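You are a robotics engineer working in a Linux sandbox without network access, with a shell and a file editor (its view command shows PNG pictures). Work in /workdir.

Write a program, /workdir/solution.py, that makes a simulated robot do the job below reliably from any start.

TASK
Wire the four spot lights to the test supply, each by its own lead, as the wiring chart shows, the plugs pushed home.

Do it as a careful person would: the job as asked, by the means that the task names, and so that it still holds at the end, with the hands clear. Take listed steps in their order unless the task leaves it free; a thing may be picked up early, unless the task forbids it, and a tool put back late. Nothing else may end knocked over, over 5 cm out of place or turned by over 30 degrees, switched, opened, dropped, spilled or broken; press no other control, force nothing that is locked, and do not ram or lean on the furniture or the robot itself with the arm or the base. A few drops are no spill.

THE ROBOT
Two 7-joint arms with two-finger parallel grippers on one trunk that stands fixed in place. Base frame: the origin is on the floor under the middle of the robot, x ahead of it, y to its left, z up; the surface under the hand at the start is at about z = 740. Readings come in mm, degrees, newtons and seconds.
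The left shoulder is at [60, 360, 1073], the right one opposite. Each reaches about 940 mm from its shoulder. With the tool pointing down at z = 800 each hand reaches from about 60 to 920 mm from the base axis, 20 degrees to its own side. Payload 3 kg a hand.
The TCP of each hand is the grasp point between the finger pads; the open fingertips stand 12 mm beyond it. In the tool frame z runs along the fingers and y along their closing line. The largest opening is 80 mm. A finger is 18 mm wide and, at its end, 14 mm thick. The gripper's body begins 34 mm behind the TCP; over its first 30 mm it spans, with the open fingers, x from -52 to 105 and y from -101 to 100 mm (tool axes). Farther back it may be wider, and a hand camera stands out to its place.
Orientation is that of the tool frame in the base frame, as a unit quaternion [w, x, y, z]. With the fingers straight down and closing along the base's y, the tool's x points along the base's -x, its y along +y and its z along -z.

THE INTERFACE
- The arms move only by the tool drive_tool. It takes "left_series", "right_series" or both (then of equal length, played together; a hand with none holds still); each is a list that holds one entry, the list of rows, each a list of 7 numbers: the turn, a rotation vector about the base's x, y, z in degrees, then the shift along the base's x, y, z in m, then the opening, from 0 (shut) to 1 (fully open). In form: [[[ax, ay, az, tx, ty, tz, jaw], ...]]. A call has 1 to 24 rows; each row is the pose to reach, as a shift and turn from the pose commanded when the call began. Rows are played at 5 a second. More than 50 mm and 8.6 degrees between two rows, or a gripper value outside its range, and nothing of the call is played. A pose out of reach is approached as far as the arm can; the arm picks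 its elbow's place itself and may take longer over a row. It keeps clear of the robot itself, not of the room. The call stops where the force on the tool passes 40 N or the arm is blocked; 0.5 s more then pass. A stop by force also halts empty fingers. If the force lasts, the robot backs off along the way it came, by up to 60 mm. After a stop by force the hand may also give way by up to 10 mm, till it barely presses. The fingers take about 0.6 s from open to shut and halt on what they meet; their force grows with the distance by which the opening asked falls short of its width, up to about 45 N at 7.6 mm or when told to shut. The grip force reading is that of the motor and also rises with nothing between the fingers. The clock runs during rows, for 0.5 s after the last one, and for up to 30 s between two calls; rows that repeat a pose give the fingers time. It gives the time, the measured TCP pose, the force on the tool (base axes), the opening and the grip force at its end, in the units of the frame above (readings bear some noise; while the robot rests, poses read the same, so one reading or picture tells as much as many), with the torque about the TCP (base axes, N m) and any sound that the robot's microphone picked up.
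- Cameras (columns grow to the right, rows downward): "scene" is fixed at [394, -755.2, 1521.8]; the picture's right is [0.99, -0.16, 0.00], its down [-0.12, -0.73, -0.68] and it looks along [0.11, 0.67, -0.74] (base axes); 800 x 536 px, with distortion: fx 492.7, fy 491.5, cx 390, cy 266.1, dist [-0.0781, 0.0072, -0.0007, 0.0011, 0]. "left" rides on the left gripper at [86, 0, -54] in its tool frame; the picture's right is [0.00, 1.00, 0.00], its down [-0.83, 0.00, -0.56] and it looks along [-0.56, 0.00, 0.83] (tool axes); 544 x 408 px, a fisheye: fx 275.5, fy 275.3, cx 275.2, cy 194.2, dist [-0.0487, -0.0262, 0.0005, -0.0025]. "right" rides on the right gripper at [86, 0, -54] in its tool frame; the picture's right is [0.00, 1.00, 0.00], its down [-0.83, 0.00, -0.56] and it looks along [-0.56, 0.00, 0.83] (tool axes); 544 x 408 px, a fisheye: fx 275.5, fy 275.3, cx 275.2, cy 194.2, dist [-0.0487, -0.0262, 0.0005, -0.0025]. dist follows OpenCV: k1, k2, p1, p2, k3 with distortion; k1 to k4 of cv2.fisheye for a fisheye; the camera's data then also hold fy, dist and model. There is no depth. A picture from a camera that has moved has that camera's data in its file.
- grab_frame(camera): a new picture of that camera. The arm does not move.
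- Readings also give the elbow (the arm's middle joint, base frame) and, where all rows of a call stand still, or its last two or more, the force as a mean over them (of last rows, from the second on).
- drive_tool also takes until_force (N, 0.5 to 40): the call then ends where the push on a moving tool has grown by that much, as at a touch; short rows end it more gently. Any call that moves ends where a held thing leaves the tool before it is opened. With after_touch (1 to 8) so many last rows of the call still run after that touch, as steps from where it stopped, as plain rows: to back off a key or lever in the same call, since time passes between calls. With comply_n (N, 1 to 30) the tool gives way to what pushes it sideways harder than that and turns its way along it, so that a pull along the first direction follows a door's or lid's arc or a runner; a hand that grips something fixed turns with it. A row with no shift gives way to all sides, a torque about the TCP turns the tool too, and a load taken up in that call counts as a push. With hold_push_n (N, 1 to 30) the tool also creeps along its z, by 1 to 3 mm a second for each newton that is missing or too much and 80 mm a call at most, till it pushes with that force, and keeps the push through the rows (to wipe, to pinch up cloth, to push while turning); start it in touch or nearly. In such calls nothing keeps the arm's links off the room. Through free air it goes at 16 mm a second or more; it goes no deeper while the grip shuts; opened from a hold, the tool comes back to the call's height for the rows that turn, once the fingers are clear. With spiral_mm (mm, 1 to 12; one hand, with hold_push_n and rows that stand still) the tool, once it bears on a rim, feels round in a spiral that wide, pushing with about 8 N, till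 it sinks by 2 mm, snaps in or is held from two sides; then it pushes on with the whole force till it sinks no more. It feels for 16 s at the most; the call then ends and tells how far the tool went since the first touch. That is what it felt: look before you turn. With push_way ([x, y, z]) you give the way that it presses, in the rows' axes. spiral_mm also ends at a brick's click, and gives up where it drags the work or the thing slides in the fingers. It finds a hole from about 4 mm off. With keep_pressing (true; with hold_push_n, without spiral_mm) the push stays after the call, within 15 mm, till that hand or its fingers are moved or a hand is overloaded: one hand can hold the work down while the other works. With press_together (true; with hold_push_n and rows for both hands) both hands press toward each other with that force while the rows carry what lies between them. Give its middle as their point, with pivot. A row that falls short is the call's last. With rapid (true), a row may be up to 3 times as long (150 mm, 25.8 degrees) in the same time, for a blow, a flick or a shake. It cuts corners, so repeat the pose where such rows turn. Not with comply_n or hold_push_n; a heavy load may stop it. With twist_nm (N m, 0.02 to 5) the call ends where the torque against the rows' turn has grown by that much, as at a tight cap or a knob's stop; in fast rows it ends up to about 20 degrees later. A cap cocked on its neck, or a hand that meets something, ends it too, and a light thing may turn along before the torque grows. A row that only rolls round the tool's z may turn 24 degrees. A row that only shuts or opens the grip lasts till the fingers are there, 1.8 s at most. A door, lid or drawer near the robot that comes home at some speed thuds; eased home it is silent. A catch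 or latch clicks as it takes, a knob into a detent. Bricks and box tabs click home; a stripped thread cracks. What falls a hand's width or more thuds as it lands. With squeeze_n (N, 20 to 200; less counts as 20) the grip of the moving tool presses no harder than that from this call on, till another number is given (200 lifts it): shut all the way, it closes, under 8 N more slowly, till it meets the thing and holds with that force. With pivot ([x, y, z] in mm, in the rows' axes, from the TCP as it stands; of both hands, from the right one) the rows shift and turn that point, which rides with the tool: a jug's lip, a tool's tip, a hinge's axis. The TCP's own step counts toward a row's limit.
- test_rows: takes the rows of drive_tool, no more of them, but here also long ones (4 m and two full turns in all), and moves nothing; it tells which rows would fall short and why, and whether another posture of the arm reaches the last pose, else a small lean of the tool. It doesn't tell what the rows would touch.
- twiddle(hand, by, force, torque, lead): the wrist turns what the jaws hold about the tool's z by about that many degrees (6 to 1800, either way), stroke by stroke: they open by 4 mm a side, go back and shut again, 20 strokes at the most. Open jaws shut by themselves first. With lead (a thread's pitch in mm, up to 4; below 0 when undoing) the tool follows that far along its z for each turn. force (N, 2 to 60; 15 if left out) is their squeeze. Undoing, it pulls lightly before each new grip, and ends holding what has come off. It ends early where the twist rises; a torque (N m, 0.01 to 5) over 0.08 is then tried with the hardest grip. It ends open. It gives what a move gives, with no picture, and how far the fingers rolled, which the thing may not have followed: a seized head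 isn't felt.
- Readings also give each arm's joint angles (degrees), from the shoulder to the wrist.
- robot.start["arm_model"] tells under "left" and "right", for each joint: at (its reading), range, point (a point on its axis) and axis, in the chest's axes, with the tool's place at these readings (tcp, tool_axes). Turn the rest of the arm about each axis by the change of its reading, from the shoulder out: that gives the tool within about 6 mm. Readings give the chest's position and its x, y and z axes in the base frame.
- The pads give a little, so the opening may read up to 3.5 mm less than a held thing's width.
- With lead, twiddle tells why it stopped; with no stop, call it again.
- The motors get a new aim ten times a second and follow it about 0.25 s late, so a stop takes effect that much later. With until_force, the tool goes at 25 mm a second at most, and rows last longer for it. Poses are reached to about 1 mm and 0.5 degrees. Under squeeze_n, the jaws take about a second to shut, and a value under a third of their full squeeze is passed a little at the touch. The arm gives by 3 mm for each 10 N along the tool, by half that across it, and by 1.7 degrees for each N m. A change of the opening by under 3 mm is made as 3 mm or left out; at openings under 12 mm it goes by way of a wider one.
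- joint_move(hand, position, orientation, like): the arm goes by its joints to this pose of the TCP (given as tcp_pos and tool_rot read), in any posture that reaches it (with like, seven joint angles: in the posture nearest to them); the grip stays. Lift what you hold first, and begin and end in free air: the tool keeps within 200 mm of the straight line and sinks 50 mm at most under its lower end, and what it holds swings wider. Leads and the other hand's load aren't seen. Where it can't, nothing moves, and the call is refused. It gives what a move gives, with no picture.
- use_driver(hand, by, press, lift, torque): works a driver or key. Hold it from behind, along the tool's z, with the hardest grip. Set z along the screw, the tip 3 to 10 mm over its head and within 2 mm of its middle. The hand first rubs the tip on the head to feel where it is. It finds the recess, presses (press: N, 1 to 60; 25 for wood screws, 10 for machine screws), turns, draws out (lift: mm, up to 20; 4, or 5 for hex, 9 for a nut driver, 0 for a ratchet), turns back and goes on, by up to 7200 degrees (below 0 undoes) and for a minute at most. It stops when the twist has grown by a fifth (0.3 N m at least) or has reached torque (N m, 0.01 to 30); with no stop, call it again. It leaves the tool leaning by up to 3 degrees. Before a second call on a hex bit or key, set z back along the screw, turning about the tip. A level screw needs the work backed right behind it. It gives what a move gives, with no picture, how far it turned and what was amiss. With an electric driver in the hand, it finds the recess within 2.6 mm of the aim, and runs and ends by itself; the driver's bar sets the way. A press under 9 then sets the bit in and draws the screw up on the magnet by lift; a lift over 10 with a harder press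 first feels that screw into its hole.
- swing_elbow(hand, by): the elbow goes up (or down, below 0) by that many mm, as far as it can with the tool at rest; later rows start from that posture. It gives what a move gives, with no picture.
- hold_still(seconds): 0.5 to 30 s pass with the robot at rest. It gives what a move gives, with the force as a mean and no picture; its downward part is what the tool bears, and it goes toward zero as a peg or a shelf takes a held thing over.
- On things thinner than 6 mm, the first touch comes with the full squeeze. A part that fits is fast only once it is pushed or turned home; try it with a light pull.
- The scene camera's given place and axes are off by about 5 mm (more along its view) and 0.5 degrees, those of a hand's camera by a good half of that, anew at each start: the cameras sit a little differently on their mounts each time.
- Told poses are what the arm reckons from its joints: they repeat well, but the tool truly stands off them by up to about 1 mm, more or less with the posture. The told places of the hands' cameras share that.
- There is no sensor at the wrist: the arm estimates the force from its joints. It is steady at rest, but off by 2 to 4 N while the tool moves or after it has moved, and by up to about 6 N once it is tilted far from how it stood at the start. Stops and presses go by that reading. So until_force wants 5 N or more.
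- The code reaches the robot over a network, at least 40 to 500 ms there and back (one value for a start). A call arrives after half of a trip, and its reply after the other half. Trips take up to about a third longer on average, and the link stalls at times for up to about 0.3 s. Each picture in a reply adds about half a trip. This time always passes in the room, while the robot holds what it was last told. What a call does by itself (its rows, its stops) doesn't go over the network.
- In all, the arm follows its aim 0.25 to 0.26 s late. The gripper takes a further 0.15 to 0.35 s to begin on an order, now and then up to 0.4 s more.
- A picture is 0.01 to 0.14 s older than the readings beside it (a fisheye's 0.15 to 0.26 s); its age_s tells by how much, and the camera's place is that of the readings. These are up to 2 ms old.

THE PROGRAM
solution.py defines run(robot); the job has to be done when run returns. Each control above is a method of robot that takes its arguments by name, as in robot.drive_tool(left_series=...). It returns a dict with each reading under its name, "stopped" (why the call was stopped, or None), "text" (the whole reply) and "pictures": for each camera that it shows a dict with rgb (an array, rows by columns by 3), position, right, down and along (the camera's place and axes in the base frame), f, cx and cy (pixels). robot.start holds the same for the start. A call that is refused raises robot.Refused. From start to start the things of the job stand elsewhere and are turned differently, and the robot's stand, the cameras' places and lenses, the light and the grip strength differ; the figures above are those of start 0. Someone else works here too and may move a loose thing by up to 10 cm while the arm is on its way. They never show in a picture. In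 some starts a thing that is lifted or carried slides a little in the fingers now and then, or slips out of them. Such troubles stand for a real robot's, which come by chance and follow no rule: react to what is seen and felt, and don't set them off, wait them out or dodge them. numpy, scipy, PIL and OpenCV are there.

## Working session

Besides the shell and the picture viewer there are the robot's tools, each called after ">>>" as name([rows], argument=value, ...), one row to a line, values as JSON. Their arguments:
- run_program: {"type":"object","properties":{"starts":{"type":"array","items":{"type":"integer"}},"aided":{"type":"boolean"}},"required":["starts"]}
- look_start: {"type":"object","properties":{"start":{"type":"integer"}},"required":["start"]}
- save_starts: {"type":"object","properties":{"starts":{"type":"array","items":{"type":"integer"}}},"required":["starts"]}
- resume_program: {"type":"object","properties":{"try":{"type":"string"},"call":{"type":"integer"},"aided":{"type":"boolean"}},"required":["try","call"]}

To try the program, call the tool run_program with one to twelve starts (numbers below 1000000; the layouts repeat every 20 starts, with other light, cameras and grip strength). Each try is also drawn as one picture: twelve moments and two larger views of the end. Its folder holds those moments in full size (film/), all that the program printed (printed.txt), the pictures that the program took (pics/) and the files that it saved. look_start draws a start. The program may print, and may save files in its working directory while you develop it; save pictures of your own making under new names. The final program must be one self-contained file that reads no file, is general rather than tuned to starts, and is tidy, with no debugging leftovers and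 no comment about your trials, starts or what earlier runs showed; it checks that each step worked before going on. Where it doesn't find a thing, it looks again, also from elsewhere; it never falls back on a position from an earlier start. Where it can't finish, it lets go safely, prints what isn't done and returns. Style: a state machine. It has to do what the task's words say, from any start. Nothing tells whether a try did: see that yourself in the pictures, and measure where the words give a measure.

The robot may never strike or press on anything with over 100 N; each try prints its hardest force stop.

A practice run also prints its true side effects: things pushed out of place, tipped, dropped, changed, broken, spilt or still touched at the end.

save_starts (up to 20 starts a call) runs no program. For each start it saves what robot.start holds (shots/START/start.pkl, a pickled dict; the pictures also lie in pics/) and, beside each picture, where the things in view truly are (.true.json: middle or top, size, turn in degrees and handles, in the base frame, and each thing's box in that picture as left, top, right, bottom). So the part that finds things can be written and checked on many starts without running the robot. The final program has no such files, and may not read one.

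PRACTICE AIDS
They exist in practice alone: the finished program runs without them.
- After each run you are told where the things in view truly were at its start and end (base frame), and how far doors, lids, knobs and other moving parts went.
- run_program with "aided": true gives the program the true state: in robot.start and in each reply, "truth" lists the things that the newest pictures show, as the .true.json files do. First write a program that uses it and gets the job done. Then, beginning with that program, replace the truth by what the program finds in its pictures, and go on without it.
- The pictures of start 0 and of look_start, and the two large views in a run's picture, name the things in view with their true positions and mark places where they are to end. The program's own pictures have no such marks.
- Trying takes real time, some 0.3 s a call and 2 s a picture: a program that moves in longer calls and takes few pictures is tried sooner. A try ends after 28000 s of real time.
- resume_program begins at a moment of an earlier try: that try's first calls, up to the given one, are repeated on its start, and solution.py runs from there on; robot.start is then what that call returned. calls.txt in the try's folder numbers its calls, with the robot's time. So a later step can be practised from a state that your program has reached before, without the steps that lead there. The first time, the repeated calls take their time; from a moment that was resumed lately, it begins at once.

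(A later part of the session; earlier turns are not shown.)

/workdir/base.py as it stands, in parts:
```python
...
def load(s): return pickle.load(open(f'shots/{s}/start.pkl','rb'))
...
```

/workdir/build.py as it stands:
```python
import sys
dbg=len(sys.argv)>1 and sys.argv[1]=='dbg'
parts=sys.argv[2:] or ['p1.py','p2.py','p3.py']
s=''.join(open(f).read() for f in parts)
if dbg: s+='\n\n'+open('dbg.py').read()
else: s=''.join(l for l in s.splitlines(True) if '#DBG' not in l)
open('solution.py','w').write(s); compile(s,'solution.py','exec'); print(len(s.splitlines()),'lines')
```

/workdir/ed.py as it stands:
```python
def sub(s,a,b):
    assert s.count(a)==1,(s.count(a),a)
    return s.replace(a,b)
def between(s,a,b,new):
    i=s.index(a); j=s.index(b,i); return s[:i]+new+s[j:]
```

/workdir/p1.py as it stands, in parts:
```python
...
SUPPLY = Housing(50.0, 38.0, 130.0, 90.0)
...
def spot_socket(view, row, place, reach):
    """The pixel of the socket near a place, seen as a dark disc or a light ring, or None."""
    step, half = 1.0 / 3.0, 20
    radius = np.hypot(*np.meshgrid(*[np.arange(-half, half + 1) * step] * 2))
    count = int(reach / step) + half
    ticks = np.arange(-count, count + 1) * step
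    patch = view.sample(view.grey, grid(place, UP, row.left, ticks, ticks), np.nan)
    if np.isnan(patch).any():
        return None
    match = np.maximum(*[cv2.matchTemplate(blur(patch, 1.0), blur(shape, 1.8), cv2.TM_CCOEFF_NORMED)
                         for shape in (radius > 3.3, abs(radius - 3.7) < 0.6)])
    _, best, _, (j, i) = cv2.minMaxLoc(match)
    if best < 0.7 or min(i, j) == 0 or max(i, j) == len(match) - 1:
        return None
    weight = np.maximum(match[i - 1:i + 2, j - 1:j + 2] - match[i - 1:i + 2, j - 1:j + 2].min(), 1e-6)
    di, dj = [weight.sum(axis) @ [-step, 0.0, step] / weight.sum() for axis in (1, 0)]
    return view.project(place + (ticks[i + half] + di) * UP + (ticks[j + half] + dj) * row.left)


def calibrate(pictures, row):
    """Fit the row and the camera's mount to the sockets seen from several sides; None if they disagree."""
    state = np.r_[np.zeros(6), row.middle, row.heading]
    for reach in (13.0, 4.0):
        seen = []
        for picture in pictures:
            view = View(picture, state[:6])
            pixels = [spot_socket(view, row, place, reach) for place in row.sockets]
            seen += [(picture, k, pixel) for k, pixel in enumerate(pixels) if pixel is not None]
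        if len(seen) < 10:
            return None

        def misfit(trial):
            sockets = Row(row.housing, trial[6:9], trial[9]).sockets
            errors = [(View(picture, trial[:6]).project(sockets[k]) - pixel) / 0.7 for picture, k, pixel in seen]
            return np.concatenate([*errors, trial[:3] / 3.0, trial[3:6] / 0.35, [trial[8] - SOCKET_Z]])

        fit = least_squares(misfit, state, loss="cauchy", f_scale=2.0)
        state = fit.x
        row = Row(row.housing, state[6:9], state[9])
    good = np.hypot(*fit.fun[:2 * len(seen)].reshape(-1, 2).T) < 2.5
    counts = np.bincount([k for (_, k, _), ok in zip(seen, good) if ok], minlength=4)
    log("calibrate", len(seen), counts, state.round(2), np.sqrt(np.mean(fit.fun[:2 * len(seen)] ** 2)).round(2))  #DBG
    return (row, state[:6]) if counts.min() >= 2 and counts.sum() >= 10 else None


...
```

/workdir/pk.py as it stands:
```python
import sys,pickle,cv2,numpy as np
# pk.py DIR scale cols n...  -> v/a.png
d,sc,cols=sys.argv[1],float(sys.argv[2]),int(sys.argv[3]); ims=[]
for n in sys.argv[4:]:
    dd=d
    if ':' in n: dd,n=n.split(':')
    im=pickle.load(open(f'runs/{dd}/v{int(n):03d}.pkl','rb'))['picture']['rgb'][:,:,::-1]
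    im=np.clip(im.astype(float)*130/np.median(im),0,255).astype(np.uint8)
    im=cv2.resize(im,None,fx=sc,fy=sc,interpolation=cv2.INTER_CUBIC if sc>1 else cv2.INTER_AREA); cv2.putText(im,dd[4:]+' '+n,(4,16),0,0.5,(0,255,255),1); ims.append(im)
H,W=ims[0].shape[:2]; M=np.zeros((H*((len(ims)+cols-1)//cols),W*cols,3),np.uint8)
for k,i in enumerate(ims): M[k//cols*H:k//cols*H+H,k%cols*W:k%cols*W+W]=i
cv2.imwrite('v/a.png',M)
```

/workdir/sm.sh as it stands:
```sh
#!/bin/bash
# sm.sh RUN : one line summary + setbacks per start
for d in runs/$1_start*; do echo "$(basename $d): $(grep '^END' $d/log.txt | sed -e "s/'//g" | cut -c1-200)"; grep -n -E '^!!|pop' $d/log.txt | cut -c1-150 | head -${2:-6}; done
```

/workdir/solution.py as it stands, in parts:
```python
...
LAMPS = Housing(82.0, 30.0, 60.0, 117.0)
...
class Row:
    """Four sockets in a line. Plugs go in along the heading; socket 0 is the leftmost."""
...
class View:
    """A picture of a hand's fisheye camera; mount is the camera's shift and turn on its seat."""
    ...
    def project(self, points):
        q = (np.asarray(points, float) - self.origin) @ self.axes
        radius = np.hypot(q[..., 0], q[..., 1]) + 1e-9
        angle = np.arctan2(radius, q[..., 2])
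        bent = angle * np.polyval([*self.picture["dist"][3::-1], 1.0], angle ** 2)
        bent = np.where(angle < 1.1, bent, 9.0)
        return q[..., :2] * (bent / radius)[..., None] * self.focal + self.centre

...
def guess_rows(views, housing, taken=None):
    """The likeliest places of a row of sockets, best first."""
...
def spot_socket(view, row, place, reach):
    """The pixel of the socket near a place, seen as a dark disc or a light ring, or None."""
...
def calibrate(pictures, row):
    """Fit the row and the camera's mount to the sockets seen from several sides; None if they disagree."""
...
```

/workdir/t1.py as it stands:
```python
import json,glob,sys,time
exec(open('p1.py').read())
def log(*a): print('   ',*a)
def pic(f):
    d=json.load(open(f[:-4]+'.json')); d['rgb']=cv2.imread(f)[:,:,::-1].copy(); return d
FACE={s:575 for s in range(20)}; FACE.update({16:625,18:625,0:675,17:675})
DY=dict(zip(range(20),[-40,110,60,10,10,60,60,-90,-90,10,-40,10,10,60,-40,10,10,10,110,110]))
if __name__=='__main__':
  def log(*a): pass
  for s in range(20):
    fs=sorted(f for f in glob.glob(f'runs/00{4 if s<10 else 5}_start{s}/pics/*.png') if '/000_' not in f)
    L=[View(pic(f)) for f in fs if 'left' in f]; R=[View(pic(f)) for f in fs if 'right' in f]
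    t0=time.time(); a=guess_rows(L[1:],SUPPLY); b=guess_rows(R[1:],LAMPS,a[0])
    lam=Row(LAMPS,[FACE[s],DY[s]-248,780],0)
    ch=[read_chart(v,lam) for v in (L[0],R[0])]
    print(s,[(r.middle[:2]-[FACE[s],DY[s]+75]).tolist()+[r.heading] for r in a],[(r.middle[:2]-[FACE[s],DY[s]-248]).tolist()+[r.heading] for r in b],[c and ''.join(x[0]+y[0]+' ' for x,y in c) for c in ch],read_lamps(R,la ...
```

>>> run_program(starts=[144,147,149,150,152,153,154,155])

```text
start 144: the program ran to its end; ended at 872 s after 460 calls; force stops 1, the hardest at 40 N; side effects: none; picture: runs/023_start144/film.png
truly, at the start (base frame, mm): red lead middle [444.0, -206.0, 743.0]; red plug middle [417.0, 34.0, 747.0], turned 16.0 degrees; red plug middle [471.0, -445.0, 747.0], turned 16.0 degrees; blue lead middle [535.0, -85.0, 744.0]; blue plug middle [540.0, 140.0, 747.0], turned 0.0 degrees; blue plug middle [530.0, -309.0, 747.0], turned -87.0 degrees; yellow lead middle [389.0, -71.0, 743.0]; yellow plug middle [386.0, 170.0, 747.0], turned 8.0 degrees; yellow plug middle [391.0, -312.0, 747.0], turned 10.0 degrees; green lead middle [523.0, -217.0, 744.0]; green plug middle [528.0, 5.0, 747.0], turned -87.0 degrees; green plug middle [526.0, -442.0, 747.0], turned 8.0 degrees; wiring chart middle [805.0, -52.0, 908.0], turned -97.0 degrees; green stick lamp middle [544.0, 361.0, 803.0], turned -170.0 degrees; red stick lamp middle [480.0, 361.0, 803.0], turned -130.0 degrees; red stick lamp middle [544.0, 425.0, 803.0], turned -10.0 degrees
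truly, at the end (base frame, mm): red lead middle [514.0, -57.0, 767.0]; red plug middle [560.0, 159.0, 780.0], turned -23.0 degrees; red plug middle [561.0, -278.0, 780.0], turned -167.0 degrees; blue lead middle [469.0, -35.0, 759.0]; blue plug middle [561.0, 110.0, 780.0], turned 79.0 degrees; blue plug middle [561.0, -115.0, 780.0], turned -64.0 degrees; yellow lead middle [508.0, -147.0, 767.0]; yellow plug middle [561.0, 60.0, 780.0], turned -82.0 degrees; yellow plug middle [561.0, -361.0, 780.0], turned -174.0 degrees; green lead middle [485.0, -133.0, 770.0]; green plug middle [560.0, 10.0, 779.0], turned -21.0 degrees; green plug middle [559.0, -197.0, 781.0], turned 178.0 degrees; red stick lamp middle [416.0, 425.0, 803.0], turned 150.0 degrees; green stick lamp middle [416.0, 361.0, 803.0], turned 30.0 degrees; green stick lamp middle [416.0, 489.0, 803.0], turned -50.0 degrees; red stick lamp middle [480.0, 425.0, 803.0], turned -90.0 degrees
grasp: the fingers did not get down to the blue plug
grasp: the blue plug is not properly between the fingers
grasp: the green plug is not properly between the fingers
grasp: the green plug is not properly between the fingers
grasp: the green plug is not properly between the fingers
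All four lamps are wired as the chart shows.

start 147: the program ran to its end; ended at 576 s after 289 calls; force stops 0; side effects: none; picture: runs/023_start147/film.png
truly, at the start (base frame, mm): red lead middle [370.0, -268.0, 744.0]; red plug middle [363.0, -30.0, 747.0], turned -83.0 degrees; red plug middle [370.0, -506.0, 747.0], turned -24.0 degrees; blue lead middle [451.0, -168.0, 743.0]; blue plug middle [393.0, 54.0, 747.0], turned 32.0 degrees; blue plug middle [510.0, -389.0, 747.0], turned 34.0 degrees; yellow lead middle [291.0, -155.0, 743.0]; yellow plug middle [274.0, 85.0, 747.0], turned 12.0 degrees; yellow plug middle [309.0, -395.0, 747.0], turned 13.0 degrees; green lead middle [385.0, -139.0, 743.0]; green plug middle [355.0, 87.0, 747.0], turned -57.0 degrees; green plug middle [413.0, -366.0, 747.0], turned 57.0 degrees; red stick lamp middle [480.0, 261.0, 803.0], turned -130.0 degrees; green stick lamp middle [544.0, 261.0, 803.0], turned -170.0 degrees; green stick lamp middle [416.0, 261.0, 803.0], turned 30.0 degrees; red stick lamp middle [480.0, 325.0, 803.0], turned -90.0 degrees
truly, at the end (base frame, mm): red lead middle [509.0, -156.0, 774.0]; red plug middle [560.0, 59.0, 780.0], turned 87.0 degrees; red plug middle [561.0, -379.0, 780.0], turned -95.0 degrees; blue lead middle [454.0, -108.0, 756.0]; blue plug middle [561.0, 10.0, 780.0], turned 21.0 degrees; blue plug middle [561.0, -215.0, 780.0], turned 143.0 degrees; yellow lead middle [500.0, -246.0, 773.0]; yellow plug middle [561.0, -40.0, 780.0], turned 83.0 degrees; yellow plug middle [561.0, -461.0, 780.0], turned -178.0 degrees; green lead middle [451.0, -194.0, 756.0]; green plug middle [561.0, -90.0, 780.0], turned 48.0 degrees; green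 plug middle [561.0, -297.0, 780.0], turned -97.0 degrees; green stick lamp middle [416.0, 389.0, 803.0], turned -50.0 degrees; green stick lamp middle [480.0, 389.0, 803.0], turned 110.0 degrees; red stick lamp middle [416.0, 325.0, 803.0], turned 150.0 degrees; red stick lamp middle [480.0, 325.0, 803.0], turned -90.0 degrees
All four lamps are wired as the chart shows.

start 149: the program ran to its end; ended at 530 s after 226 calls; force stops 0; side effects: none; picture: runs/023_start149/film.png
truly, at the start (base frame, mm): red lead middle [395.0, -166.0, 743.0]; red plug middle [396.0, 73.0, 747.0], turned -21.0 degrees; red plug middle [395.0, -407.0, 747.0], turned 36.0 degrees; blue lead middle [509.0, -106.0, 743.0]; blue plug middle [543.0, 120.0, 747.0], turned 9.0 degrees; blue plug middle [475.0, -332.0, 747.0], turned 11.0 degrees; yellow lead middle [300.0, -29.0, 743.0]; yellow plug middle [268.0, 210.0, 747.0], turned 15.0 degrees; yellow plug middle [332.0, -267.0, 747.0], turned 17.0 degrees; green lead middle [396.0, -24.0, 743.0]; green plug middle [350.0, 198.0, 747.0], turned 15.0 degrees; green plug middle [434.0, -248.0, 747.0], turned 6.0 degrees; green stick lamp middle [544.0, 361.0, 803.0], turned -170.0 degrees; red stick lamp middle [480.0, 361.0, 803.0], turned -130.0 degrees; red stick lamp middle [544.0, 425.0, 803.0], turned -10.0 degrees; red stick lamp middle [480.0, 425.0, 803.0], turned -90.0 degrees
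truly, at the end (base frame, mm): red lead middle [508.0, -56.0, 774.0]; red plug middle [560.0, 158.0, 780.0], turned -25.0 degrees; red plug middle [561.0, -279.0, 780.0], turned 99.0 degrees; blue lead middle [454.0, -9.0, 756.0]; blue plug middle [561.0, 110.0, 780.0], turned 47.0 degrees; blue plug middle [561.0, -115.0, 780.0], turned -43.0 degrees; yellow lead middle [500.0, -147.0, 773.0]; yellow plug middle [561.0, 59.0, 780.0], turned 85.0 degrees; yellow plug middle [561.0, -361.0, 780.0], turned 130.0 degrees; green lead middle [450.0, -87.0, 756.0]; green plug middle [561.0, 10.0, 780.0], turned -22.0 degrees; green plug middle [561.0, -197.0, 780.0], turned -39.0 degrees; red stick lamp middle [416.0, 425.0, 803.0], turned 150.0 degrees; green stick lamp middle [416.0, 361.0, 803.0], turned 30.0 degrees; red stick lamp middle [480.0, 425.0, 803.0], turned -90.0 degrees; red stick lamp middle [480.0, 361.0, 803.0], turned -130.0 degrees
release: the right hand did not get through
All four lamps are wired as the chart shows.

start 150: the program ran to its end; ended at 536 s after 269 calls; force stops 0; side effects: none; picture: runs/023_start150/film.png
truly, at the start (base frame, mm): red lead middle [491.0, -204.0, 744.0]; red plug middle [516.0, 35.0, 747.0], turned 4.0 degrees; red plug middle [470.0, -443.0, 747.0], turned -180.0 degrees; blue lead middle [466.0, -147.0, 757.0]; blue plug middle [458.0, 78.0, 747.0], turned 0.0 degrees; blue plug middle [513.0, -366.0, 747.0], turned -158.0 degrees; yellow lead middle [341.0, -73.0, 743.0]; yellow plug middle [362.0, 165.0, 747.0], turned -1.0 degrees; yellow plug middle [293.0, -307.0, 747.0], turned -17.0 degrees; green lead middle [348.0, -118.0, 743.0]; green plug middle [309.0, 105.0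, 747.0], turned 16.0 degrees; green plug middle [413.0, -336.0, 747.0], turned -149.0 degrees; green stick lamp middle [544.0, 311.0, 803.0], turned -170.0 degrees; red stick lamp middle [480.0, 311.0, 803.0], turned -130.0 degrees; green stick lamp middle [416.0, 311.0, 803.0], turned 30.0 degrees; red stick lamp middle [544.0, 375.0, 803.0], turned -10.0 degrees
truly, at the end (base frame, mm): red lead middle [512.0, -106.0, 765.0]; red plug middle [560.0, 108.0, 780.0], turned 78.0 degrees; red plug middle [561.0, -329.0, 780.0], turned -114.0 degrees; blue lead middle [480.0, -51.0, 758.0]; blue plug middle [561.0, 60.0, 780.0], turned -4.0 degrees; blue plug middle [561.0, -165.0, 780.0], turned 86.0 degrees; yellow lead middle [500.0, -197.0, 772.0]; yellow plug middle [561.0, 10.0, 780.0], turned 80.0 degrees; yellow plug middle [561.0, -411.0, 780.0], turned -174.0 degrees; green lead middle [456.0, -149.0, 755.0]; green plug middle [561.0, -40.0, 780.0], turned 30.0 degrees; green plug middle [561.0, -247.0, 780.0], turned 21.0 degrees; green stick lamp middle [416.0, 439.0, 803.0], turned -50.0 degrees; red stick lamp middle [416.0, 375.0, 803.0], turned 150.0 degrees; green stick lamp middle [480.0, 439.0, 803.0], turned 110.0 degrees; red stick lamp middle [480.0, 375.0, 803.0], turned -90.0 degrees
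All four lamps are wired as the chart shows.

start 152: the program ran to its end; ended at 666 s after 341 calls; force stops 1, the hardest at 40 N; side effects: none; picture: runs/023_start152/film.png
truly, at the start (base frame, mm): red lead middle [408.0, -154.0, 743.0]; red plug middle [389.0, 87.0, 747.0], turned 14.0 degrees; red plug middle [427.0, -393.0, 747.0], turned 14.0 degrees; blue lead middle [545.0, -143.0, 743.0]; blue plug middle [529.0, 85.0, 747.0], turned 22.0 degrees; blue plug middle [562.0, -372.0, 747.0], turned 23.0 degrees; yellow lead middle [341.0, -158.0, 743.0]; yellow plug middle [305.0, 80.0, 747.0], turned 16.0 degrees; yellow plug middle [377.0, -396.0, 747.0], turned 18.0 degrees; green lead middle [489.0, -50.0, 743.0]; green plug middle [473.0, 178.0, 747.0], turned 21.0 degrees; green plug middle [505.0, -278.0, 747.0], turned 18.0 degrees; green stick lamp middle [544.0, 361.0, 803.0], turned -170.0 degrees; red stick lamp middle [480.0, 361.0, 803.0], turned -130.0 degrees; green stick lamp middle [416.0, 361.0, 803.0], turned 30.0 degrees; red stick lamp middle [544.0, 425.0, 803.0], turned -10.0 degrees
truly, at the end (base frame, mm): red lead middle [503.0, -56.0, 768.0]; red plug middle [560.0, 159.0, 780.0], turned 77.0 degrees; red plug middle [561.0, -278.0, 780.0], turned 96.0 degrees; blue lead middle [483.0, -33.0, 762.0]; blue plug middle [561.0, 110.0, 780.0], turned 65.0 degrees; blue plug middle [561.0, -115.0, 780.0], turned -110.0 degrees; yellow lead middle [499.0, -146.0, 767.0]; yellow plug middle [561.0, 60.0, 780.0], turned 80.0 degrees; yellow plug middle [561.0, -361.0, 780.0], turned 163.0 degrees; green lead middle [473.0, -90.0, 759.0]; green plug middle [561.0, 10.0, 780.0], turned 90.0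 degrees; green plug middle [561.0, -197.0, 780.0], turned -154.0 degrees; red stick lamp middle [416.0, 425.0, 803.0], turned 150.0 degrees; green stick lamp middle [416.0, 361.0, 803.0], turned 30.0 degrees; green stick lamp middle [416.0, 489.0, 803.0], turned -50.0 degrees; red stick lamp middle [480.0, 425.0, 803.0], turned -90.0 degrees
All four lamps are wired as the chart shows.

start 153: the program ran to its end; ended at 442 s after 241 calls; force stops 0; side effects: none; picture: runs/023_start153/film.png
truly, at the start (base frame, mm): red lead middle [396.0, -125.0, 743.0]; red plug middle [376.0, 115.0, 747.0], turned 34.0 degrees; red plug middle [440.0, -362.0, 747.0], turned 41.0 degrees; blue lead middle [441.0, 20.0, 743.0]; blue plug middle [398.0, 242.0, 747.0], turned 11.0 degrees; blue plug middle [485.0, -202.0, 747.0], turned -11.0 degrees; yellow lead middle [337.0, -36.0, 743.0]; yellow plug middle [333.0, 204.0, 747.0], turned 18.0 degrees; yellow plug middle [341.0, -277.0, 747.0], turned 25.0 degrees; green lead middle [448.0, 19.0, 744.0]; green plug middle [487.0, 244.0, 747.0], turned 9.0 degrees; green plug middle [413.0, -208.0, 747.0], turned 1.0 degrees; light switch rocker middle [935.0, -200.0, 1193.0], turned to 7.0 degrees (shut -7.0, open 7.0); wiring chart middle [796.0, -68.0, 908.0], turned -88.0 degrees; red stick lamp middle [480.0, 411.0, 803.0], turned -130.0 degrees; green stick lamp middle [544.0, 411.0, 803.0], turned -170.0 degrees
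truly, at the end (base frame, mm): red lead middle [502.0, -7.0, 770.0]; red plug middle [560.0, 208.0, 780.0], turned 47.0 degrees; blue lead middle [464.0, 26.0, 755.0]; blue plug middle [561.0, 160.0, 780.0], turned 40.0 degrees; blue plug middle [561.0, -65.0, 780.0], turned -155.0 degrees; yellow lead middle [500.0, -97.0, 770.0]; yellow plug middle [560.0, 109.0, 780.0], turned 58.0 degrees; yellow plug middle [561.0, -311.0, 780.0], turned -145.0 degrees; green lead middle [473.0, -53.0, 764.0]; green plug middle [561.0, 60.0, 780.0], turned 40.0 degrees; green plug middle [560.0, -147.0, 779.0], turned 178.0 degrees; green stick lamp middle [416.0, 411.0, 803.0], turned 30.0 degrees; red stick lamp middle [416.0, 475.0, 803.0], turned 150.0 degrees; red stick lamp middle [480.0, 411.0, 803.0], turned -130.0 degrees; red stick lamp middle [480.0, 475.0, 803.0], turned -90.0 degrees; green stick lamp middle [416.0, 539.0, 803.0], turned -50.0 degrees
truly, parts that move: light switch rocker turns from -7 (shut) to 7 (open) degrees: 7 at the start, 7 to 7 on the way, 7 at the end
All four lamps are wired as the chart shows.

start 154: the program ran to its end; ended at 161 s after 88 calls; force stops 0; side effects: none; picture: runs/023_start154/film.png
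truly, at the start (base frame, mm): red lead middle [354.0, -88.0, 743.0]; red plug middle [346.0, 156.0, 747.0], turned 66.0 degrees; red plug middle [338.0, -329.0, 747.0], turned -99.0 degrees; blue lead middle [517.0, -135.0, 743.0]; blue plug middle [473.0, 90.0, 747.0], turned 28.0 degrees; blue plug middle [561.0, -359.0, 747.0], turned 30.0 degrees; yellow lead middle [328.0, -246.0, 743.0]; yellow plug middle [304.0, -25.0, 747.0], turned -35.0 degrees; yellow plug middle [380.0, -469.0, 747.0], turned -18.0 degrees; green lead middle [426.0, -59.0, 743.0]; green plug middle [444.0, 169.0, 747.0], turned 12.0 degrees; green plug middle [408.0, -287.0, 747.0], turned 10.0 degrees; red stick lamp middle [480.0, 311.0, 803.0], turned -130.0 degrees; green stick lamp middle [544.0, 311.0, 803.0], turned -170.0 degrees; green stick lamp middle [416.0, 311.0, 803.0], turned 30.0 degrees; red stick lamp middle [480.0, 375.0, 803.0], turned -90.0 degrees
truly, at the end (base frame, mm): red lead middle [354.0, -88.0, 743.0]; red plug middle [338.0, -329.0, 747.0], turned -99.0 degrees; blue lead middle [517.0, -135.0, 743.0]; blue plug middle [473.0, 90.0, 747.0], turned 28.0 degrees; blue plug middle [561.0, -359.0, 747.0], turned 30.0 degrees; yellow lead middle [328.0, -246.0, 743.0]; yellow plug middle [304.0, -25.0, 747.0], turned -35.0 degrees; yellow plug middle [380.0, -469.0, 747.0], turned -18.0 degrees; green lead middle [426.0, -59.0, 743.0]; green plug middle [444.0, 169.0, 747.0], turned 12.0 degrees; green plug middle [408.0, -287.0, 747.0], turned 10.0 degrees; green stick lamp middle [416.0, 439.0, 803.0], turned -50.0 degrees; red stick lamp middle [416.0, 375.0, 803.0], turned 150.0 degrees; green stick lamp middle [480.0, 439.0, 803.0], turned 110.0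 degrees; red stick lamp middle [480.0, 375.0, 803.0], turned -90.0 degrees; green stick lamp middle [416.0, 311.0, 803.0], turned 30.0 degrees
survey: the views of the lamp sockets disagree
survey: the views of the lamp sockets disagree
survey: the views of the lamp sockets disagree
survey: the views of the lamp sockets disagree
Not plugged in: the red lead at the supply, the yellow lead at the supply, the green lead at the supply, the blue lead at the supply, the red lead at the lamp, the yellow lead at the lamp, the green lead at the lamp, the blue lead at the lamp

start 155: the program ran to its end; ended at 485 s after 256 calls; force stops 0; side effects: none; picture: runs/023_start155/film.png
truly, at the start (base frame, mm): red lead middle [382.0, -151.0, 743.0]; red plug middle [369.0, 90.0, 747.0], turned 12.0 degrees; red plug middle [395.0, -391.0, 747.0], turned 13.0 degrees; blue lead middle [547.0, -184.0, 743.0]; blue plug middle [553.0, 43.0, 747.0], turned 18.0 degrees; blue plug middle [567.0, -415.0, 747.0], turned 69.0 degrees; yellow lead middle [329.0, -169.0, 743.0]; yellow plug middle [309.0, 71.0, 747.0], turned 12.0 degrees; yellow plug middle [349.0, -409.0, 747.0], turned 14.0 degrees; green lead middle [494.0, -27.0, 743.0]; green plug middle [460.0, 200.0, 747.0], turned 27.0 degrees; green plug middle [528.0, -253.0, 747.0], turned 25.0 degrees; wiring chart middle [783.0, -25.0, 908.0], turned -95.0 degrees; green stick lamp middle [544.0, 361.0, 803.0], turned -170.0 degrees; red stick lamp middle [480.0, 361.0, 803.0], turned -130.0 degrees; green stick lamp middle [416.0, 361.0, 803.0], turned 30.0 degrees
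truly, at the end (base frame, mm): red lead middle [505.0, -56.0, 770.0]; red plug middle [560.0, 158.0, 780.0], turned -81.0 degrees; red plug middle [560.0, -278.0, 780.0], turned 115.0 degrees; blue lead middle [451.0, 22.0, 753.0]; blue plug middle [561.0, 110.0, 779.0], turned 4.0 degrees; blue plug middle [561.0, -115.0, 780.0], turned 153.0 degrees; yellow lead middle [499.0, -147.0, 773.0]; yellow plug middle [561.0, 59.0, 780.0], turned -87.0 degrees; yellow plug middle [561.0, -361.0, 780.0], turned 177.0 degrees; green lead middle [479.0, -116.0, 760.0]; green plug middle [561.0, 10.0, 780.0], turned 12.0 degrees; green plug middle [560.0, -197.0, 779.0], turned -167.0 degrees; red stick lamp middle [416.0, 425.0, 803.0], turned 150.0 degrees; green stick lamp middle [416.0, 361.0, 803.0], turned 30.0 degrees; green stick lamp middle [416.0, 489.0, 803.0], turned -50.0 degrees; red stick lamp middle [480.0, 425.0, 803.0], turned -90.0 degrees
All four lamps are wired as the chart shows.
```

```bash
cd /workdir && ./sm.sh 023 10; grep -E "calibrate|shot" runs/023_start154/log.txt | tr '\n' ';' | sed 's/  shot//g' | cut -c1-1500; python3 pk.py 023_start154 0.95 3 10 11 12 13 14 8
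```

```text
023_start144: END t 872.0 setbacks 5 {blue: 2, green: 3, red: 1, yellow: 1} {green: 8, blue: 8, red: 1, yellow: 1} []
301:!! SETBACK in GRASP the fingers did not get down to the blue plug
344:  .r t422 [350.0, -198.3, 799.4] h-185.3 t0.0 F [0, 2, 0] g 26.8 N27 j [-72, 63, 77, 159, -92, 60, 90] e301 {'until_force': 14.0}  ['heard: pop']
450:!! SETBACK in GRASP the blue plug is not properly between the fingers
609:!! SETBACK in GRASP the green plug is not properly between the fingers
627:!! SETBACK in GRASP the green plug is not properly between the fingers
645:!! SETBACK in GRASP the green plug is not properly between the fingers
023_start147: END t 575.8 setbacks 0 {blue: 1, red: 1, green: 1, yellow: 1} {blue: 2, green: 3, red: 2, yellow: 2} []
023_start149: END t 530.2 setbacks 1 {blue: 2, red: 1, green: 1, yellow: 1} {blue: 1, green: 1, red: 1, yellow: 1} []
331:!! SETBACK in RELEASE the right hand did not get through
023_start150: END t 535.9 setbacks 0 {red: 2, blue: 1, yellow: 1, green: 1} {blue: 2, red: 1, green: 2, yellow: 2} []
023_start152: END t 666.3 setbacks 0 {blue: 3, green: 3, red: 1, yellow: 1} {blue: 3, green: 3, red: 1, yellow: 1} []
023_start153: END t 442.3 setbacks 0 {green: 2, blue: 1, red: 1, yellow: 1} {green: 1, blue: 2, red: 1, yellow: 1} []
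023_start154: END t 160.7 setbacks 4 {} {} [the red lead at the supply, the yellow lead at the supply, the green lead at the supply, the blue lead at the supply, the red lead at the lamp, the yellow lead at the lam
39:!! SETBACK in SURVEY the views of the lamp sockets disagree
58:!! SETBACK in SURVEY the views of the lamp sockets disagree
77:!! SETBACK in SURVEY the views of the lamp sockets disagree
96:!! SETBACK in SURVEY the views of the lamp sockets disagree
023_start155: END t 485.1 setbacks 0 {blue: 2, green: 1, red: 1, yellow: 1} {blue: 3, green: 1, red: 1, yellow: 1} []
 1 left; 2 left; 3 left; 4 left; 5 left; 6 left; 7 left;calibrate 20 [5 5 5 5] [ -0.45   0.56   6.67   0.05   0.01  -0.14 574.41  35.03 780.19   0.08] 0.32; 8 right; 9 right; 10 right; 11 right; 12 right; 13 right; 14 right; 15 right; 16 right; 17 right; 18 right; 19 right; 20 right; 21 right; 22 right; 23 right; 24 right; 25 right; 26 right; 27 right; 28 right; 29 right; 30 right; 31 right; 32 right; 33 right; 34 right; 35 right;
```

View /workdir/v/a.png

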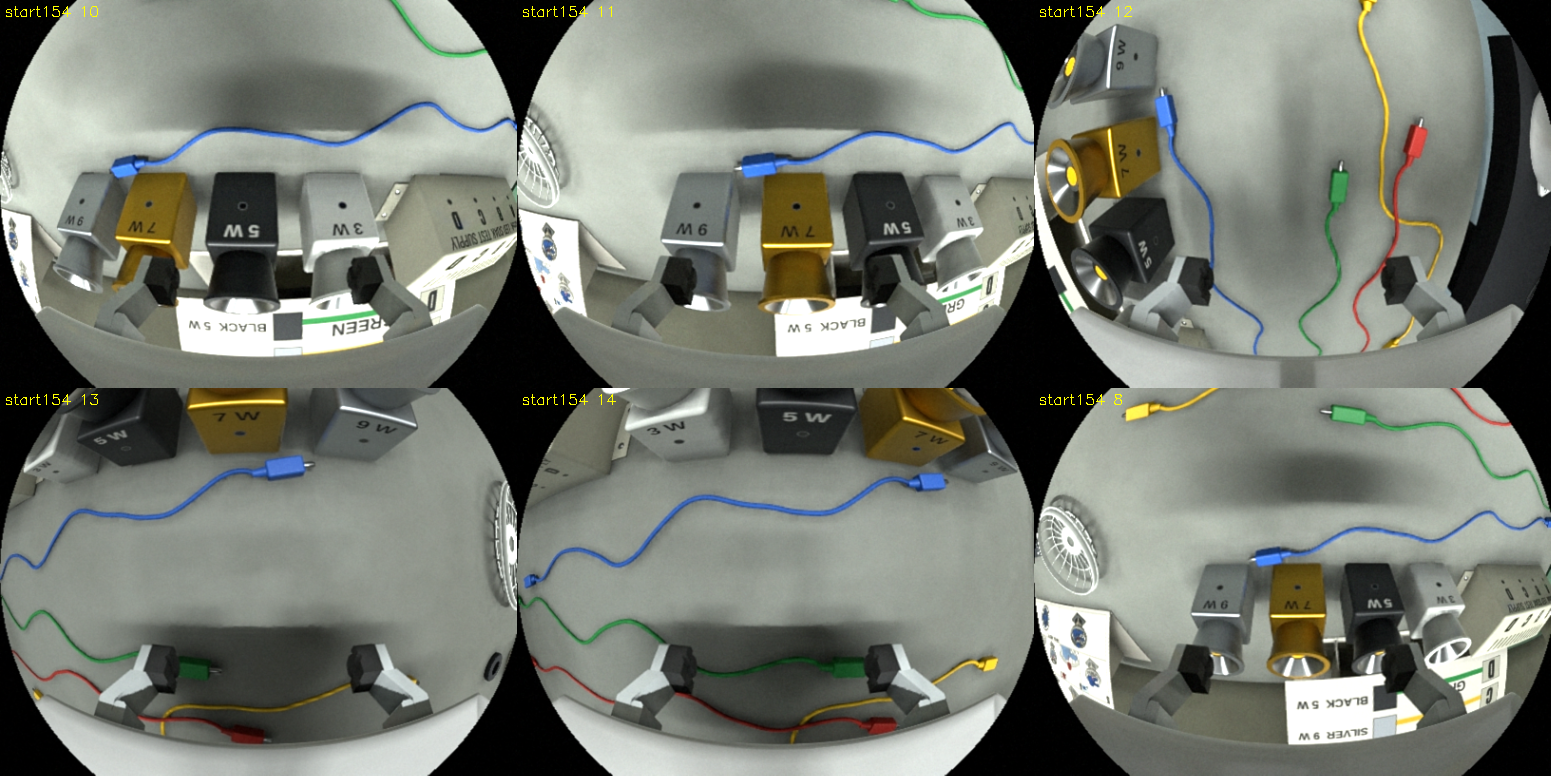

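```bash
cd /workdir && cat > t10.py <<'E'
import pickle,sys
exec(open('solution.py').read())
def log(*a): print(*a)
d='runs/023_start154'
V=[View(pickle.load(open(f'{d}/v{n:03d}.pkl','rb'))['picture']) for n in range(8,15)]
g=guess_rows(V[:2],LAMPS); print([(r.middle,r.heading) for r in g])
print([(r.middle,r.heading) for r in guess_rows(V[2:4],LAMPS)])
true=Row(LAMPS,[575,-288,780],0)
for row in (g[0],true):
  for v in V[2:]:
    out=[]
    for k,p in enumerate(row.sockets):
        px=spot_socket(v,row,p,13.0)
        out.append(None if px is None else (px-v.project(true.sockets[k])).round(1).tolist())
    print(out)
  print()
print(calibrate([v.picture for v in V[2:]],true))
E
python3 t10.py
```

```text
[(array([ 582., -287.,  780.]), 0.0), (array([ 582., -369.,  780.]), 0.0)]
[(array([ 582., -287.,  780.]), 0.0), (array([ 582., -369.,  780.]), 0.0)]
[[-2.7, 4.8], [1.9, 5.2], [5.2, 5.0], [5.8, 4.5]]
[[-5.2, 4.2], [-4.0, 5.0], [0.3, 5.4], [4.5, 5.4]]
[None, None, None, None]
[None, None, None, None]
[None, None, [3.1, -8.2], None]

[[-2.6, 4.8], [1.9, 5.2], [5.2, 5.0], [5.8, 4.5]]
[[-5.1, 4.3], [-4.0, 4.9], [0.2, 5.5], [4.5, 5.4]]
[None, [4.3, 3.3], [4.7, 7.0], [3.1, 8.7]]
[None, None, None, None]
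[None, None, [2.8, -8.1], None]

calibrate 19 [4 5 5 5] [  -0.61   -3.61   -8.11    0.08    0.07    0.04  575.94 -287.62  780.07   -0.01] 0.31
(<__main__.Row object at 0x7ffa281933d0>, array([-0.60559381, -3.60604599, -8.11004112,  0.0760421 ,  0.06722544,  0.03612392]))
```

```bash
cd /workdir && grep -h "^calibrate" runs/01[1-9]*/log.txt runs/023*/log.txt | sed 's/.*\] \[//; s/\].*//' | python3 -c "
import sys,numpy as np
A=np.unique(np.array([[float(x) for x in l.split()] for l in sys.stdin if len(l.split())==10]),axis=0)
print(len(A)); print(A[:,:6].std(0).round(2), abs(A[:,:6]).max(0))"
python3 - <<'E'
from ed import *
s=open('p1.py').read()
s=sub(s,"""    if np.isnan(patch).any():
        return None
""","""    if np.isnan(patch).mean() > 0.5:
        return None
    patch = np.nan_to_num(patch, nan=np.nanmedian(patch))
""")
s=sub(s,"    for reach in (13.0, 4.0):","    for reach in (13.0, 24.0, 10.0, 4.0):")
s=sub(s,"        if len(seen) < 10:\n","        if len(seen) < 6:\n")
s=sub(s,"trial[:3] / 3.0,","trial[:3] / [3.0, 3.0, 4.5],")
open('p1.py','w').write(s)
E
python3 build.py dbg
cat > t10.py <<'E'
import pickle,sys,glob,time
exec(open('solution.py').read())
def log(*a): pass
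from t1 import FACE,DY
from multiprocessing import Pool
amp=float(sys.argv[1])
def job(a):
    d,side,seed=a; s=int(d.split('start')[1])%20; rng=np.random.default_rng(seed)
    P=[pickle.load(open(f'{d}/v{n:03d}.pkl','rb')) for n in (range(1,8) if side>0 else range(8,15))]
    if any(p['hand']!=('left' if side>0 else 'right') for p in P): return None
    e=amp*rng.normal(size=6)*[2,2,4,.25,.25,.25]
    pics=[]
    for p in P:
        v=View(p['picture'],e); q=dict(p['picture']); q.update(position=v.origin,right=v.axes[:,0],down=v.axes[:,1],along=v.axes[:,2]); pics.append(q)
    H=SUPPLY if side>0 else LAMPS; true=np.array([FACE[s],DY[s]+(75 if side>0 else -248),780])
    V=[View(p) for p in pics]; t=time.time()
    g=guess_rows(V[:2],H,None if side>0 else Row(SUPPLY,[FACE[s],DY[s]+75,780],0))
    if not g: return d,side,e,'noguess'
    if not any(np.linalg.norm(x.middle-g[0].middle)<20 for x in guess_rows(V[2:4],H)): return d,side,e,'notwhere %s'%(g[0].middle-true)
    f=calibrate(pics[2:],g[0])
    if f is None: return d,side,e,'disagree %s'%(g[0].middle-true)
    return d,side,f[1],np.r_[f[0].middle-true,f[0].heading,time.time()-t]
D=sorted(set(glob.glob('runs/01[6-9]_*')+glob.glob('runs/023_*')))
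J=[(d,side,k*2+side+1000*int(sys.argv[2])) for k,d in enumerate(D) for side in (1,-1)]
R=[r for r in Pool(4).map(job,J) if r]
ok=np.array([r[3] for r in R if not isinstance(r[3],str)]); M=np.array([r[2] for r in R if not isinstance(r[3],str)])
print(len(ok),'of',len(R),'mean',ok.mean(0).round(2),'std',ok.std(0).round(2),'max',abs(ok).max(0).round(2),'mountmax',abs(M).max(0).round(1))
for r in R:
    if isinstance(r[3],str) or abs(r[3][:3]).max()>2.5: print(r[0][5:],r[1],r[2].round(1),r[3])
E
nproc; time OMP_NUM_THREADS=1 python3 t10.py 0 0; OMP_NUM_THREADS=1 python3 t10.py 1.5 1
```

```text
99
[1.73 1.58 3.44 0.22 0.17 0.24] [ 4.29  4.67 10.27  0.83  0.51  0.59]
1226 lines
2
67 of 68 mean [-0.09  0.07  0.56 -0.01  5.15] std [0.6  0.84 0.84 0.25 1.43] max [1.42 2.14 3.55 0.69 7.6 ] mountmax [ 7.4  9.1 11.9  0.9  0.8  0.9]
016_start116 1 [-1.2 -0.7  8.4 -0.5 -0.  -0.6] [-0.80040159  2.13998257  2.63042569  0.64480152  3.99895191]
017_start125 1 [ 3.3 -6.7 -6.4  0.4  0.3  0.3] disagree [-17.   3.   0.]
017_start131 1 [-5.7 -2.2  5.5  0.8  0.3  0.2] [ 0.39280583 -1.14850267  2.64461672  0.20059118  4.30869985]
017_start132 1 [ 6.2  0.4  6.4 -0.2  0.   0.3] [0.11839529 0.01871321 3.02332582 0.11280165 5.47215772]
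023_start153 1 [-2.6  5.1  4.2  0.   0.6 -0.1] [-0.67390148  0.81663382  3.55444673  0.24518781  2.83306694]multiprocessing.pool.RemoteTraceback: 
"""
Traceback (most recent call last):
  File "/workdir/t10.py", line 8, in job
    d,side,seed=a; s=int(d.split('start')[1])%20; rng=np.random.default_rng(seed)
                                                      ~~~~~~~~~~~~~~~~~~~~~^^^^^^
  File "numpy/random/_generator.pyx", line 5082, in numpy.random._generator.default_rng
  File "numpy/random/_pcg64.pyx", line 123, in numpy.random._pcg64.PCG64.__init__
  File "numpy/random/bit_generator.pyx", line 535, in numpy.random.bit_generator.BitGenerator.__init__
  File "numpy/random/bit_generator.pyx", line 315, in numpy.random.bit_generator.SeedSequence.__init__
  File "numpy/random/bit_generator.pyx", line 389, in numpy.random.bit_generator.SeedSequence.get_assembled_entropy
  File "numpy/random/bit_generator.pyx", line 140, in numpy.random.bit_generator._coerce_to_uint32_array
  File "numpy/random/bit_generator.pyx", line 70, in numpy.random.bit_generator._int_to_uint32_array
ValueError: expected non-negative integer
"""

The above exception was the direct cause of the following exception:

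Traceback (most recent call last):
  File "/workdir/t10.py", line 25, in <module>
    R=[r for r in Pool(4).map(job,J) if r]
                  ~~~~~~~~~~~^^^^^^^
ValueError: expected non-negative integer

real	1m29.108s
user	2m27.721s
sys	0m27.282s
```

```bash
cd /workdir && sed -i 's/Pool(4)/Pool(2)/' t10.py && OMP_NUM_THREADS=1 python3 t10.py 0 1 2>&1 | tail
```

```text
68 of 68 mean [-0.07  0.09  0.53  0.    2.45] std [0.57 0.83 0.7  0.24 0.41] max [1.36 2.04 3.   0.75 3.01] mountmax [3.9 4.7 9.8 0.8 0.5 0.6]
016_start116 1 [-2.6  0.5 -2.4 -0.4  0.4 -0.4] [-0.78906522  2.04206511  2.59238166  0.58959429  2.95868087]
017_start132 1 [ 0.6  0.2  4.5 -0.2 -0.1  0.3] [0.15860157 0.03215006 2.99582227 0.13772148 2.76365948]
023_start153 1 [-0.2  2.4 -1.7  0.2  0.4  0.1] [-0.32418881  0.95967944  2.750518    0.37002065  2.04912758]
```

```bash
cd /workdir && f() { sed -n "$2,$3p" runs/$1/log.txt | sed -e 's/ j \[[^]]*\]//' -e "s/{'until_force': \([0-9]*\).0}/u\1/" -e "s/{'squeeze_n': \([0-9]*\).0}/s\1/" | cut -c1-${4:-170}; }; sed -n 326,336p runs/023_start149/log.txt | cut -c1-170; echo; n=$(grep -n "passed its limit" runs/023_start152/log.txt | cut -d: -f1); f 023_start152 $((n-12)) $((n+10)) 230; grep -h "^creep" runs/023_*/log.txt | grep -v nan | awk '{printf "%s%s:%s ", substr($2,1,1), substr($3,1,1), $4}'
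```

```text
short 0.5
== RELEASE lamp yellow
  .r t487 [549.5, -360.5, 789.5] h0.2 t20.7 F [-1, 1, 0] g 25.1 N0 j [-149, -36, 137, 137, -74, -25, -104] e-72   
  .r t489 [539.4, -360.1, 885.4] h0.2 t21.3 F [-1, 1, -1] g 25.1 N0 j [-134, -27, 119, 131, -112, -28, -67] e-81   
  .r t491 [530.7, -331.4, 886.4] h-52.3 t20.4 F [0, 0, -1] g 25.1 N0 j [-125, -34, 127, 115, -163, -33, 49] e-132   
!! SETBACK in RELEASE the right hand did not get through
== RECOVER lamp None
== CHOOSE lamp None
== NEXT_ROUND lamp None
== VERIFY lamp None
  .r t494 [455.9, -304.7, 921.4] h-51.9 t20.7 F [1, 1, -1] g 25.1 N0 j [-98, -28, 107, 129, -165, -33, 53] e-140   

  .l t580 [506.1, 9.4, 832.5] h0.3 t20.0 F [2, 0, -1] g 25.2 N0 e240 u10  
  .l t584 [556.2, 10.6, 789.8] h0.9 t20.0 F [1, 0, 0] g 25.2 N0 e228 u8  
  .l t585 [556.1, 10.5, 790.0] h0.8 t20.0 F [1, -1, 0] g 13.4 N18 e228 s20  
  .l t587 [556.1, 10.5, 790.0] h0.8 t20.0 F [1, -1, 0] g 16.4 N0 e228 s200  
  .l t588 [556.1, 10.5, 790.0] h0.8 t20.0 F [1, -1, 0] g 13.2 N29 e228   
== INSERT supply green
  .l t590 [556.4, 10.2, 790.3] h0.7 t19.3 F [-1, 0, 0] g 13.2 N29 e229 u22 TOUCH 
short 1.8
  .l t596 [556.3, 10.6, 790.3] h-0.3 t19.6 F [0, -1, -1] g 13.2 N29 e225 {'hold_push_n': 10.0, 'spiral_mm': 4.0, 'push_way': [0.9999675804520776, 0.008052207449991982, 0.0]} stopped in row 3 (left hand): it sank and bears again, o
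  .l t598 [556.6, 10.6, 790.3] h-0.2 t19.0 F [-1, 0, 1] g 13.2 N29 e227 u25 TOUCH 
short 1.6
  .l t615 [556.9, 10.9, 790.7] h-0.3 t17.9 F [-8, 4, 2] g 13.2 N29 e222 {'hold_push_n': 10.0, 'spiral_mm': 8.0, 'push_way': [0.9999675804520776, 0.008052207449991982, 0.0]}  ['the left tool went since the first touch: [0.3, 0.3, 0
  .l t618 [560.4, 10.4, 790.2] h-0.4 t16.9 F [0, 0, -2] g 13.2 N29 e217 u28 stopped in row 8 (left hand): the force on the tool passed its limit at 40 N (the readings are from after the  
short -2.2
== RELEASE supply green
  .l t619 [561.2, 10.5, 789.3] h-0.4 t16.9 F [1, -1, -1] g 25.2 N0 e216   
  .l t620 [553.2, 10.5, 884.1] h-0.5 t16.8 F [1, -1, -1] g 25.2 N0 e216   
  .l t624 [527.1, -40.1, 885.2] h90.4 t20.0 F [0, 0, 0] g 25.2 N0 e149   
  shot 70 left
seated green proud 1.4 misfit 0.15 
creep supply green nan
== VERIFY supply None
  .l t627 [407.0, 83.7, 945.6] h90.4 t20.0 F [0, 0, 0] g 25.2 N0 e188   
lb:0.36 lr:0.22 ly:0.26 lb:0.02 lg:0.67 lr:0.05 ly:0.32 sr:0.23 sb:-0.03 sy:0.22 sg:6.00 sr:0.47 sb:-0.23 sy:0.24 sg:0.10 lb:-0.47 lg:1.12 lb:-0.13 lg:1.05 lb:0.57 lg:0.22 lr:1.11 lb:0.21 lg:0.29 lr:0.34 ly:0.06 sr:0.16 sb:-0.37 sy:0.22 sg:0.08 lb:0.67 lg:0.62 lr:0.01 sr:0.41 sb:-0.35 sy:0.26 sg:-0.82 lb:0.21 lg:0.01 lr:0.71 ly:0.79 sr:-0.17 sb:0.18 sy:0.03 sg:0.59 lb:-0.40 lg:0.53 lr:0.32 ly:-0.01 sr:0.77 sb:0.10 sy:0.04 sg:1.21 sr:0.13 sb:0.92 sr:0.53 sb:0.83 sy:0.33 sg:-2.00 lb:-1.05 lg:0.48 lr:0.11 ly:-0.63 sr:0.39 sb:-1.59 sy:-0.18 sg:-0.47 lb:0.50 lg:0.07 lr:0.35 ly:0.30 sr:-0.12 sb:-1.14 sy:0.06 sg:-0.80 
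```

```bash
cd /workdir && cat > f.sh <<'E'
#!/bin/bash
# f.sh DIR from to [width]: compact log lines
sed -n "$2,$3p" runs/$1/log.txt | sed -e 's/ j \[[^]]*\]//' -e "s/{'until_force': \([0-9]*\).0}/u\1/" -e "s/{'squeeze_n': \([0-9]*\).0}/s\1/" -e "s/'push_way': [^}]*//" -e "s/, '')/)/g" | cut -c1-${4:-150}
E
chmod +x f.sh; grep -n -E "^(==|!!|found|creep|spot|plan|  shot|short)|pop|limit" runs/023_start144/log.txt | sed -n '/^2[6-9][0-9]:/,$p' | grep -v -E "== (GRASP|CARRY|INSERT|CHOOSE|SET_DOWN|RECOVER|NEXT)|creep.*nan" | sed -e 's/ j \[[^]]*\]//' -e "s/, '')/)/g" -e 's/  shot/#/' -e 's/ right$//' -e 's/ left$//' -e 's/^[0-9]*://' -e 's/\.0\b//g' -e "s/'//g" -e 's/== //' | cut -c1-130 | tr '\n' '|' | cut -c1-6500
```

```text
found [(green, [130, -138], -96, 0.14), (blue, [61, -8], -63, 0.16), (yellow, [182, -73], -87, 0.16), (red, [120, -23], -85, 0.19)|APPROACH lamp green|# 41|plan green cost -0 0 20 [1, 0, 11]|# 42|short -0.3|RELEASE lamp green|# 43|# 44|found [(blue, [62, -8], -68, 0.15), (red, [121, -25], -85, 0.16), (yellow, [183, -76], -87, 0.16)]|APPROACH lamp blue|# 45|plan blue cost 10 -83 -22 [0, 0, 16]|!! SETBACK in GRASP the fingers did not get down to the blue plug|# 46|found [(red, [121, -23], -86, 0.16), (yellow, [183, -75], -87, 0.16), (blue, [62, -1], -66, 0.16)]|APPROACH lamp blue|# 47|plan blue cost 10.2 -90 -22 [0, 0, 16]|spot [170, 24, 751]|# 48|found [(red, [123, -8], -80, 0.15), (yellow, [182, -74], -86, 0.17), (blue, [156, 8], -92, 0.24)]|APPROACH lamp blue|# 49|plan blue cost 7.7 -90 20 [0, 0, 16]|spot [224, 39, 751]|  .r t422 [350, -198.3, 799.4] h-185.3 t0 F [0, 2, 0] g 26.8 N27 e301 {until_force: 14}  [heard: pop]|# 50|found [(yellow, [182, -74], -86, 0.16), (red, [124, -7], -81, 0.16), (blue, [216, 39], -107, 0.31)]|# 51|found [(red, [123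, -6], -81, 0.16), (yellow, [182, -74], -86, 0.16), (blue, [216, 38], -102, 0.2)]|APPROACH lamp red|# 52|plan red cost 3.6 0 20 [7, 0, 13]|# 53|short -0.4|RELEASE lamp red|# 54|# 55|found [(yellow, [184, -75], -86, 0.16), (blue, [134, -2], -88, 0.21)]|APPROACH lamp blue|# 56|plan blue cost 4 0 20 [-11, 0, 8]|spot [164, -8, 751]|  .r t492 [408.9, -253.3, 762.1] h-95 t19.9 F [-1, 3, -1] g 15 N27 e240 {until_force: 8} stopped in row 4 (right hand): the force |# 57|found [(yellow, [184, -77], -86, 0.15), (blue, [167, -8], -106, 0.2)]|APPROACH lamp yellow|# 58|plan yellow cost 0 0 20 [1, 0, 11]|# 59|short -0.9|RELEASE lamp yellow|# 60|# 61|found [(blue, [165, -5], -107, 0.2)]|APPROACH lamp blue|# 62|plan blue cost 10.9 0 20 [-0, 0, 14]|!! SETBACK in GRASP the blue plug is not properly between the fingers|# 63|found [(blue, [166, -13], -108, 0.22)]|APPROACH lamp blue|# 64|plan blue cost 4.2 0 20 [-11, 0, 8]|spot [200, 6, 751]|# 65|found [(blue, [204, 2], -113, 0.22)]|APPROACH lamp blue|# 66|plan blue cost 9.2 -90 20 [0, 0, 16]|spot [146, -35, 751]|# 67|found [(blue, [143, -34], -101, 0.18)]|APPROACH lamp blue|# 68|plan blue cost 8.5 0 20 [1, 0, 11]|# 69|short -0.1|RELEASE lamp blue|# 70|VERIFY lamp None|# 71|creep lamp blue 0.36|# 72|# 73|# 74|creep lamp red 0.22|# 75|creep lamp yellow 0.26|# 76|found [(green, [100, 160], -142, 0.3)]|# 77|found [(green, [95, 155], 172, 0.29)]|# 78|found [(green, [95, 150], -159, 0.26)]|APPROACH lamp green|# 79|plan green cost 3.3 180 20 [-4, 0, 10]|APPROACH lamp green|# 80|plan green cost 3.3 180 20 [-4, 0, 10]|spot [158, 108, 751]|# 81|found [(green, [114, 127], -71, 0.35)]|# 82|found [(green, [195, 43], -64, 0.27), (green, [114, 127], -71, 0.35)]|# 83|found [(green, [197, 44], -59, 0.22), (green, [114, 127], -71, 0.35)]|APPROACH lamp green|#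 84|plan green cost 0.2 0 20 [1, 0, 11]|!! SETBACK in GRASP the green plug is not properly between the fingers|# 85|found [(green, [196, 39], -64, 0.22)]|APPROACH lamp green|# 86|plan green cost 2.4 0 20 [-0, 0, 14]|!! SETBACK in GRASP the green plug is not properly between the fingers|# 87|found [(green, [195, 38], -62, 0.23)]|APPROACH lamp green|# 88|plan green cost 3.8 0 20 [1, 0, 11]|!! SETBACK in GRASP the green plug is not properly between the fingers|# 89|found [(green, [194, 37], -63, 0.23)]|APPROACH lamp green|# 90|plan green cost 5.3 0 20 [7, 0, 13]|# 91|short 4.6|short -3.1|RELEASE lamp green|# 92|VERIFY lamp None|# 93|creep lamp blue 0.02|# 94|creep lamp green 0.67|# 95|creep lamp red 0.05|# 96|creep lamp yellow 0.32|VERIFY supply None|# 97|creep supply red 0.23|# 98|creep supply blue -0.03|# 99|creep supply yellow 0.22|# 100|creep supply green 6.00|short 0.8|RELEASE supply green|# 101|VERIFY supply None|# 102|creep supply red 0.47|# 103|creep supply blue -0.23|# 104|creep supply yellow 0.24|# 105|creep supply green 0.10|FINISH supply None|
```

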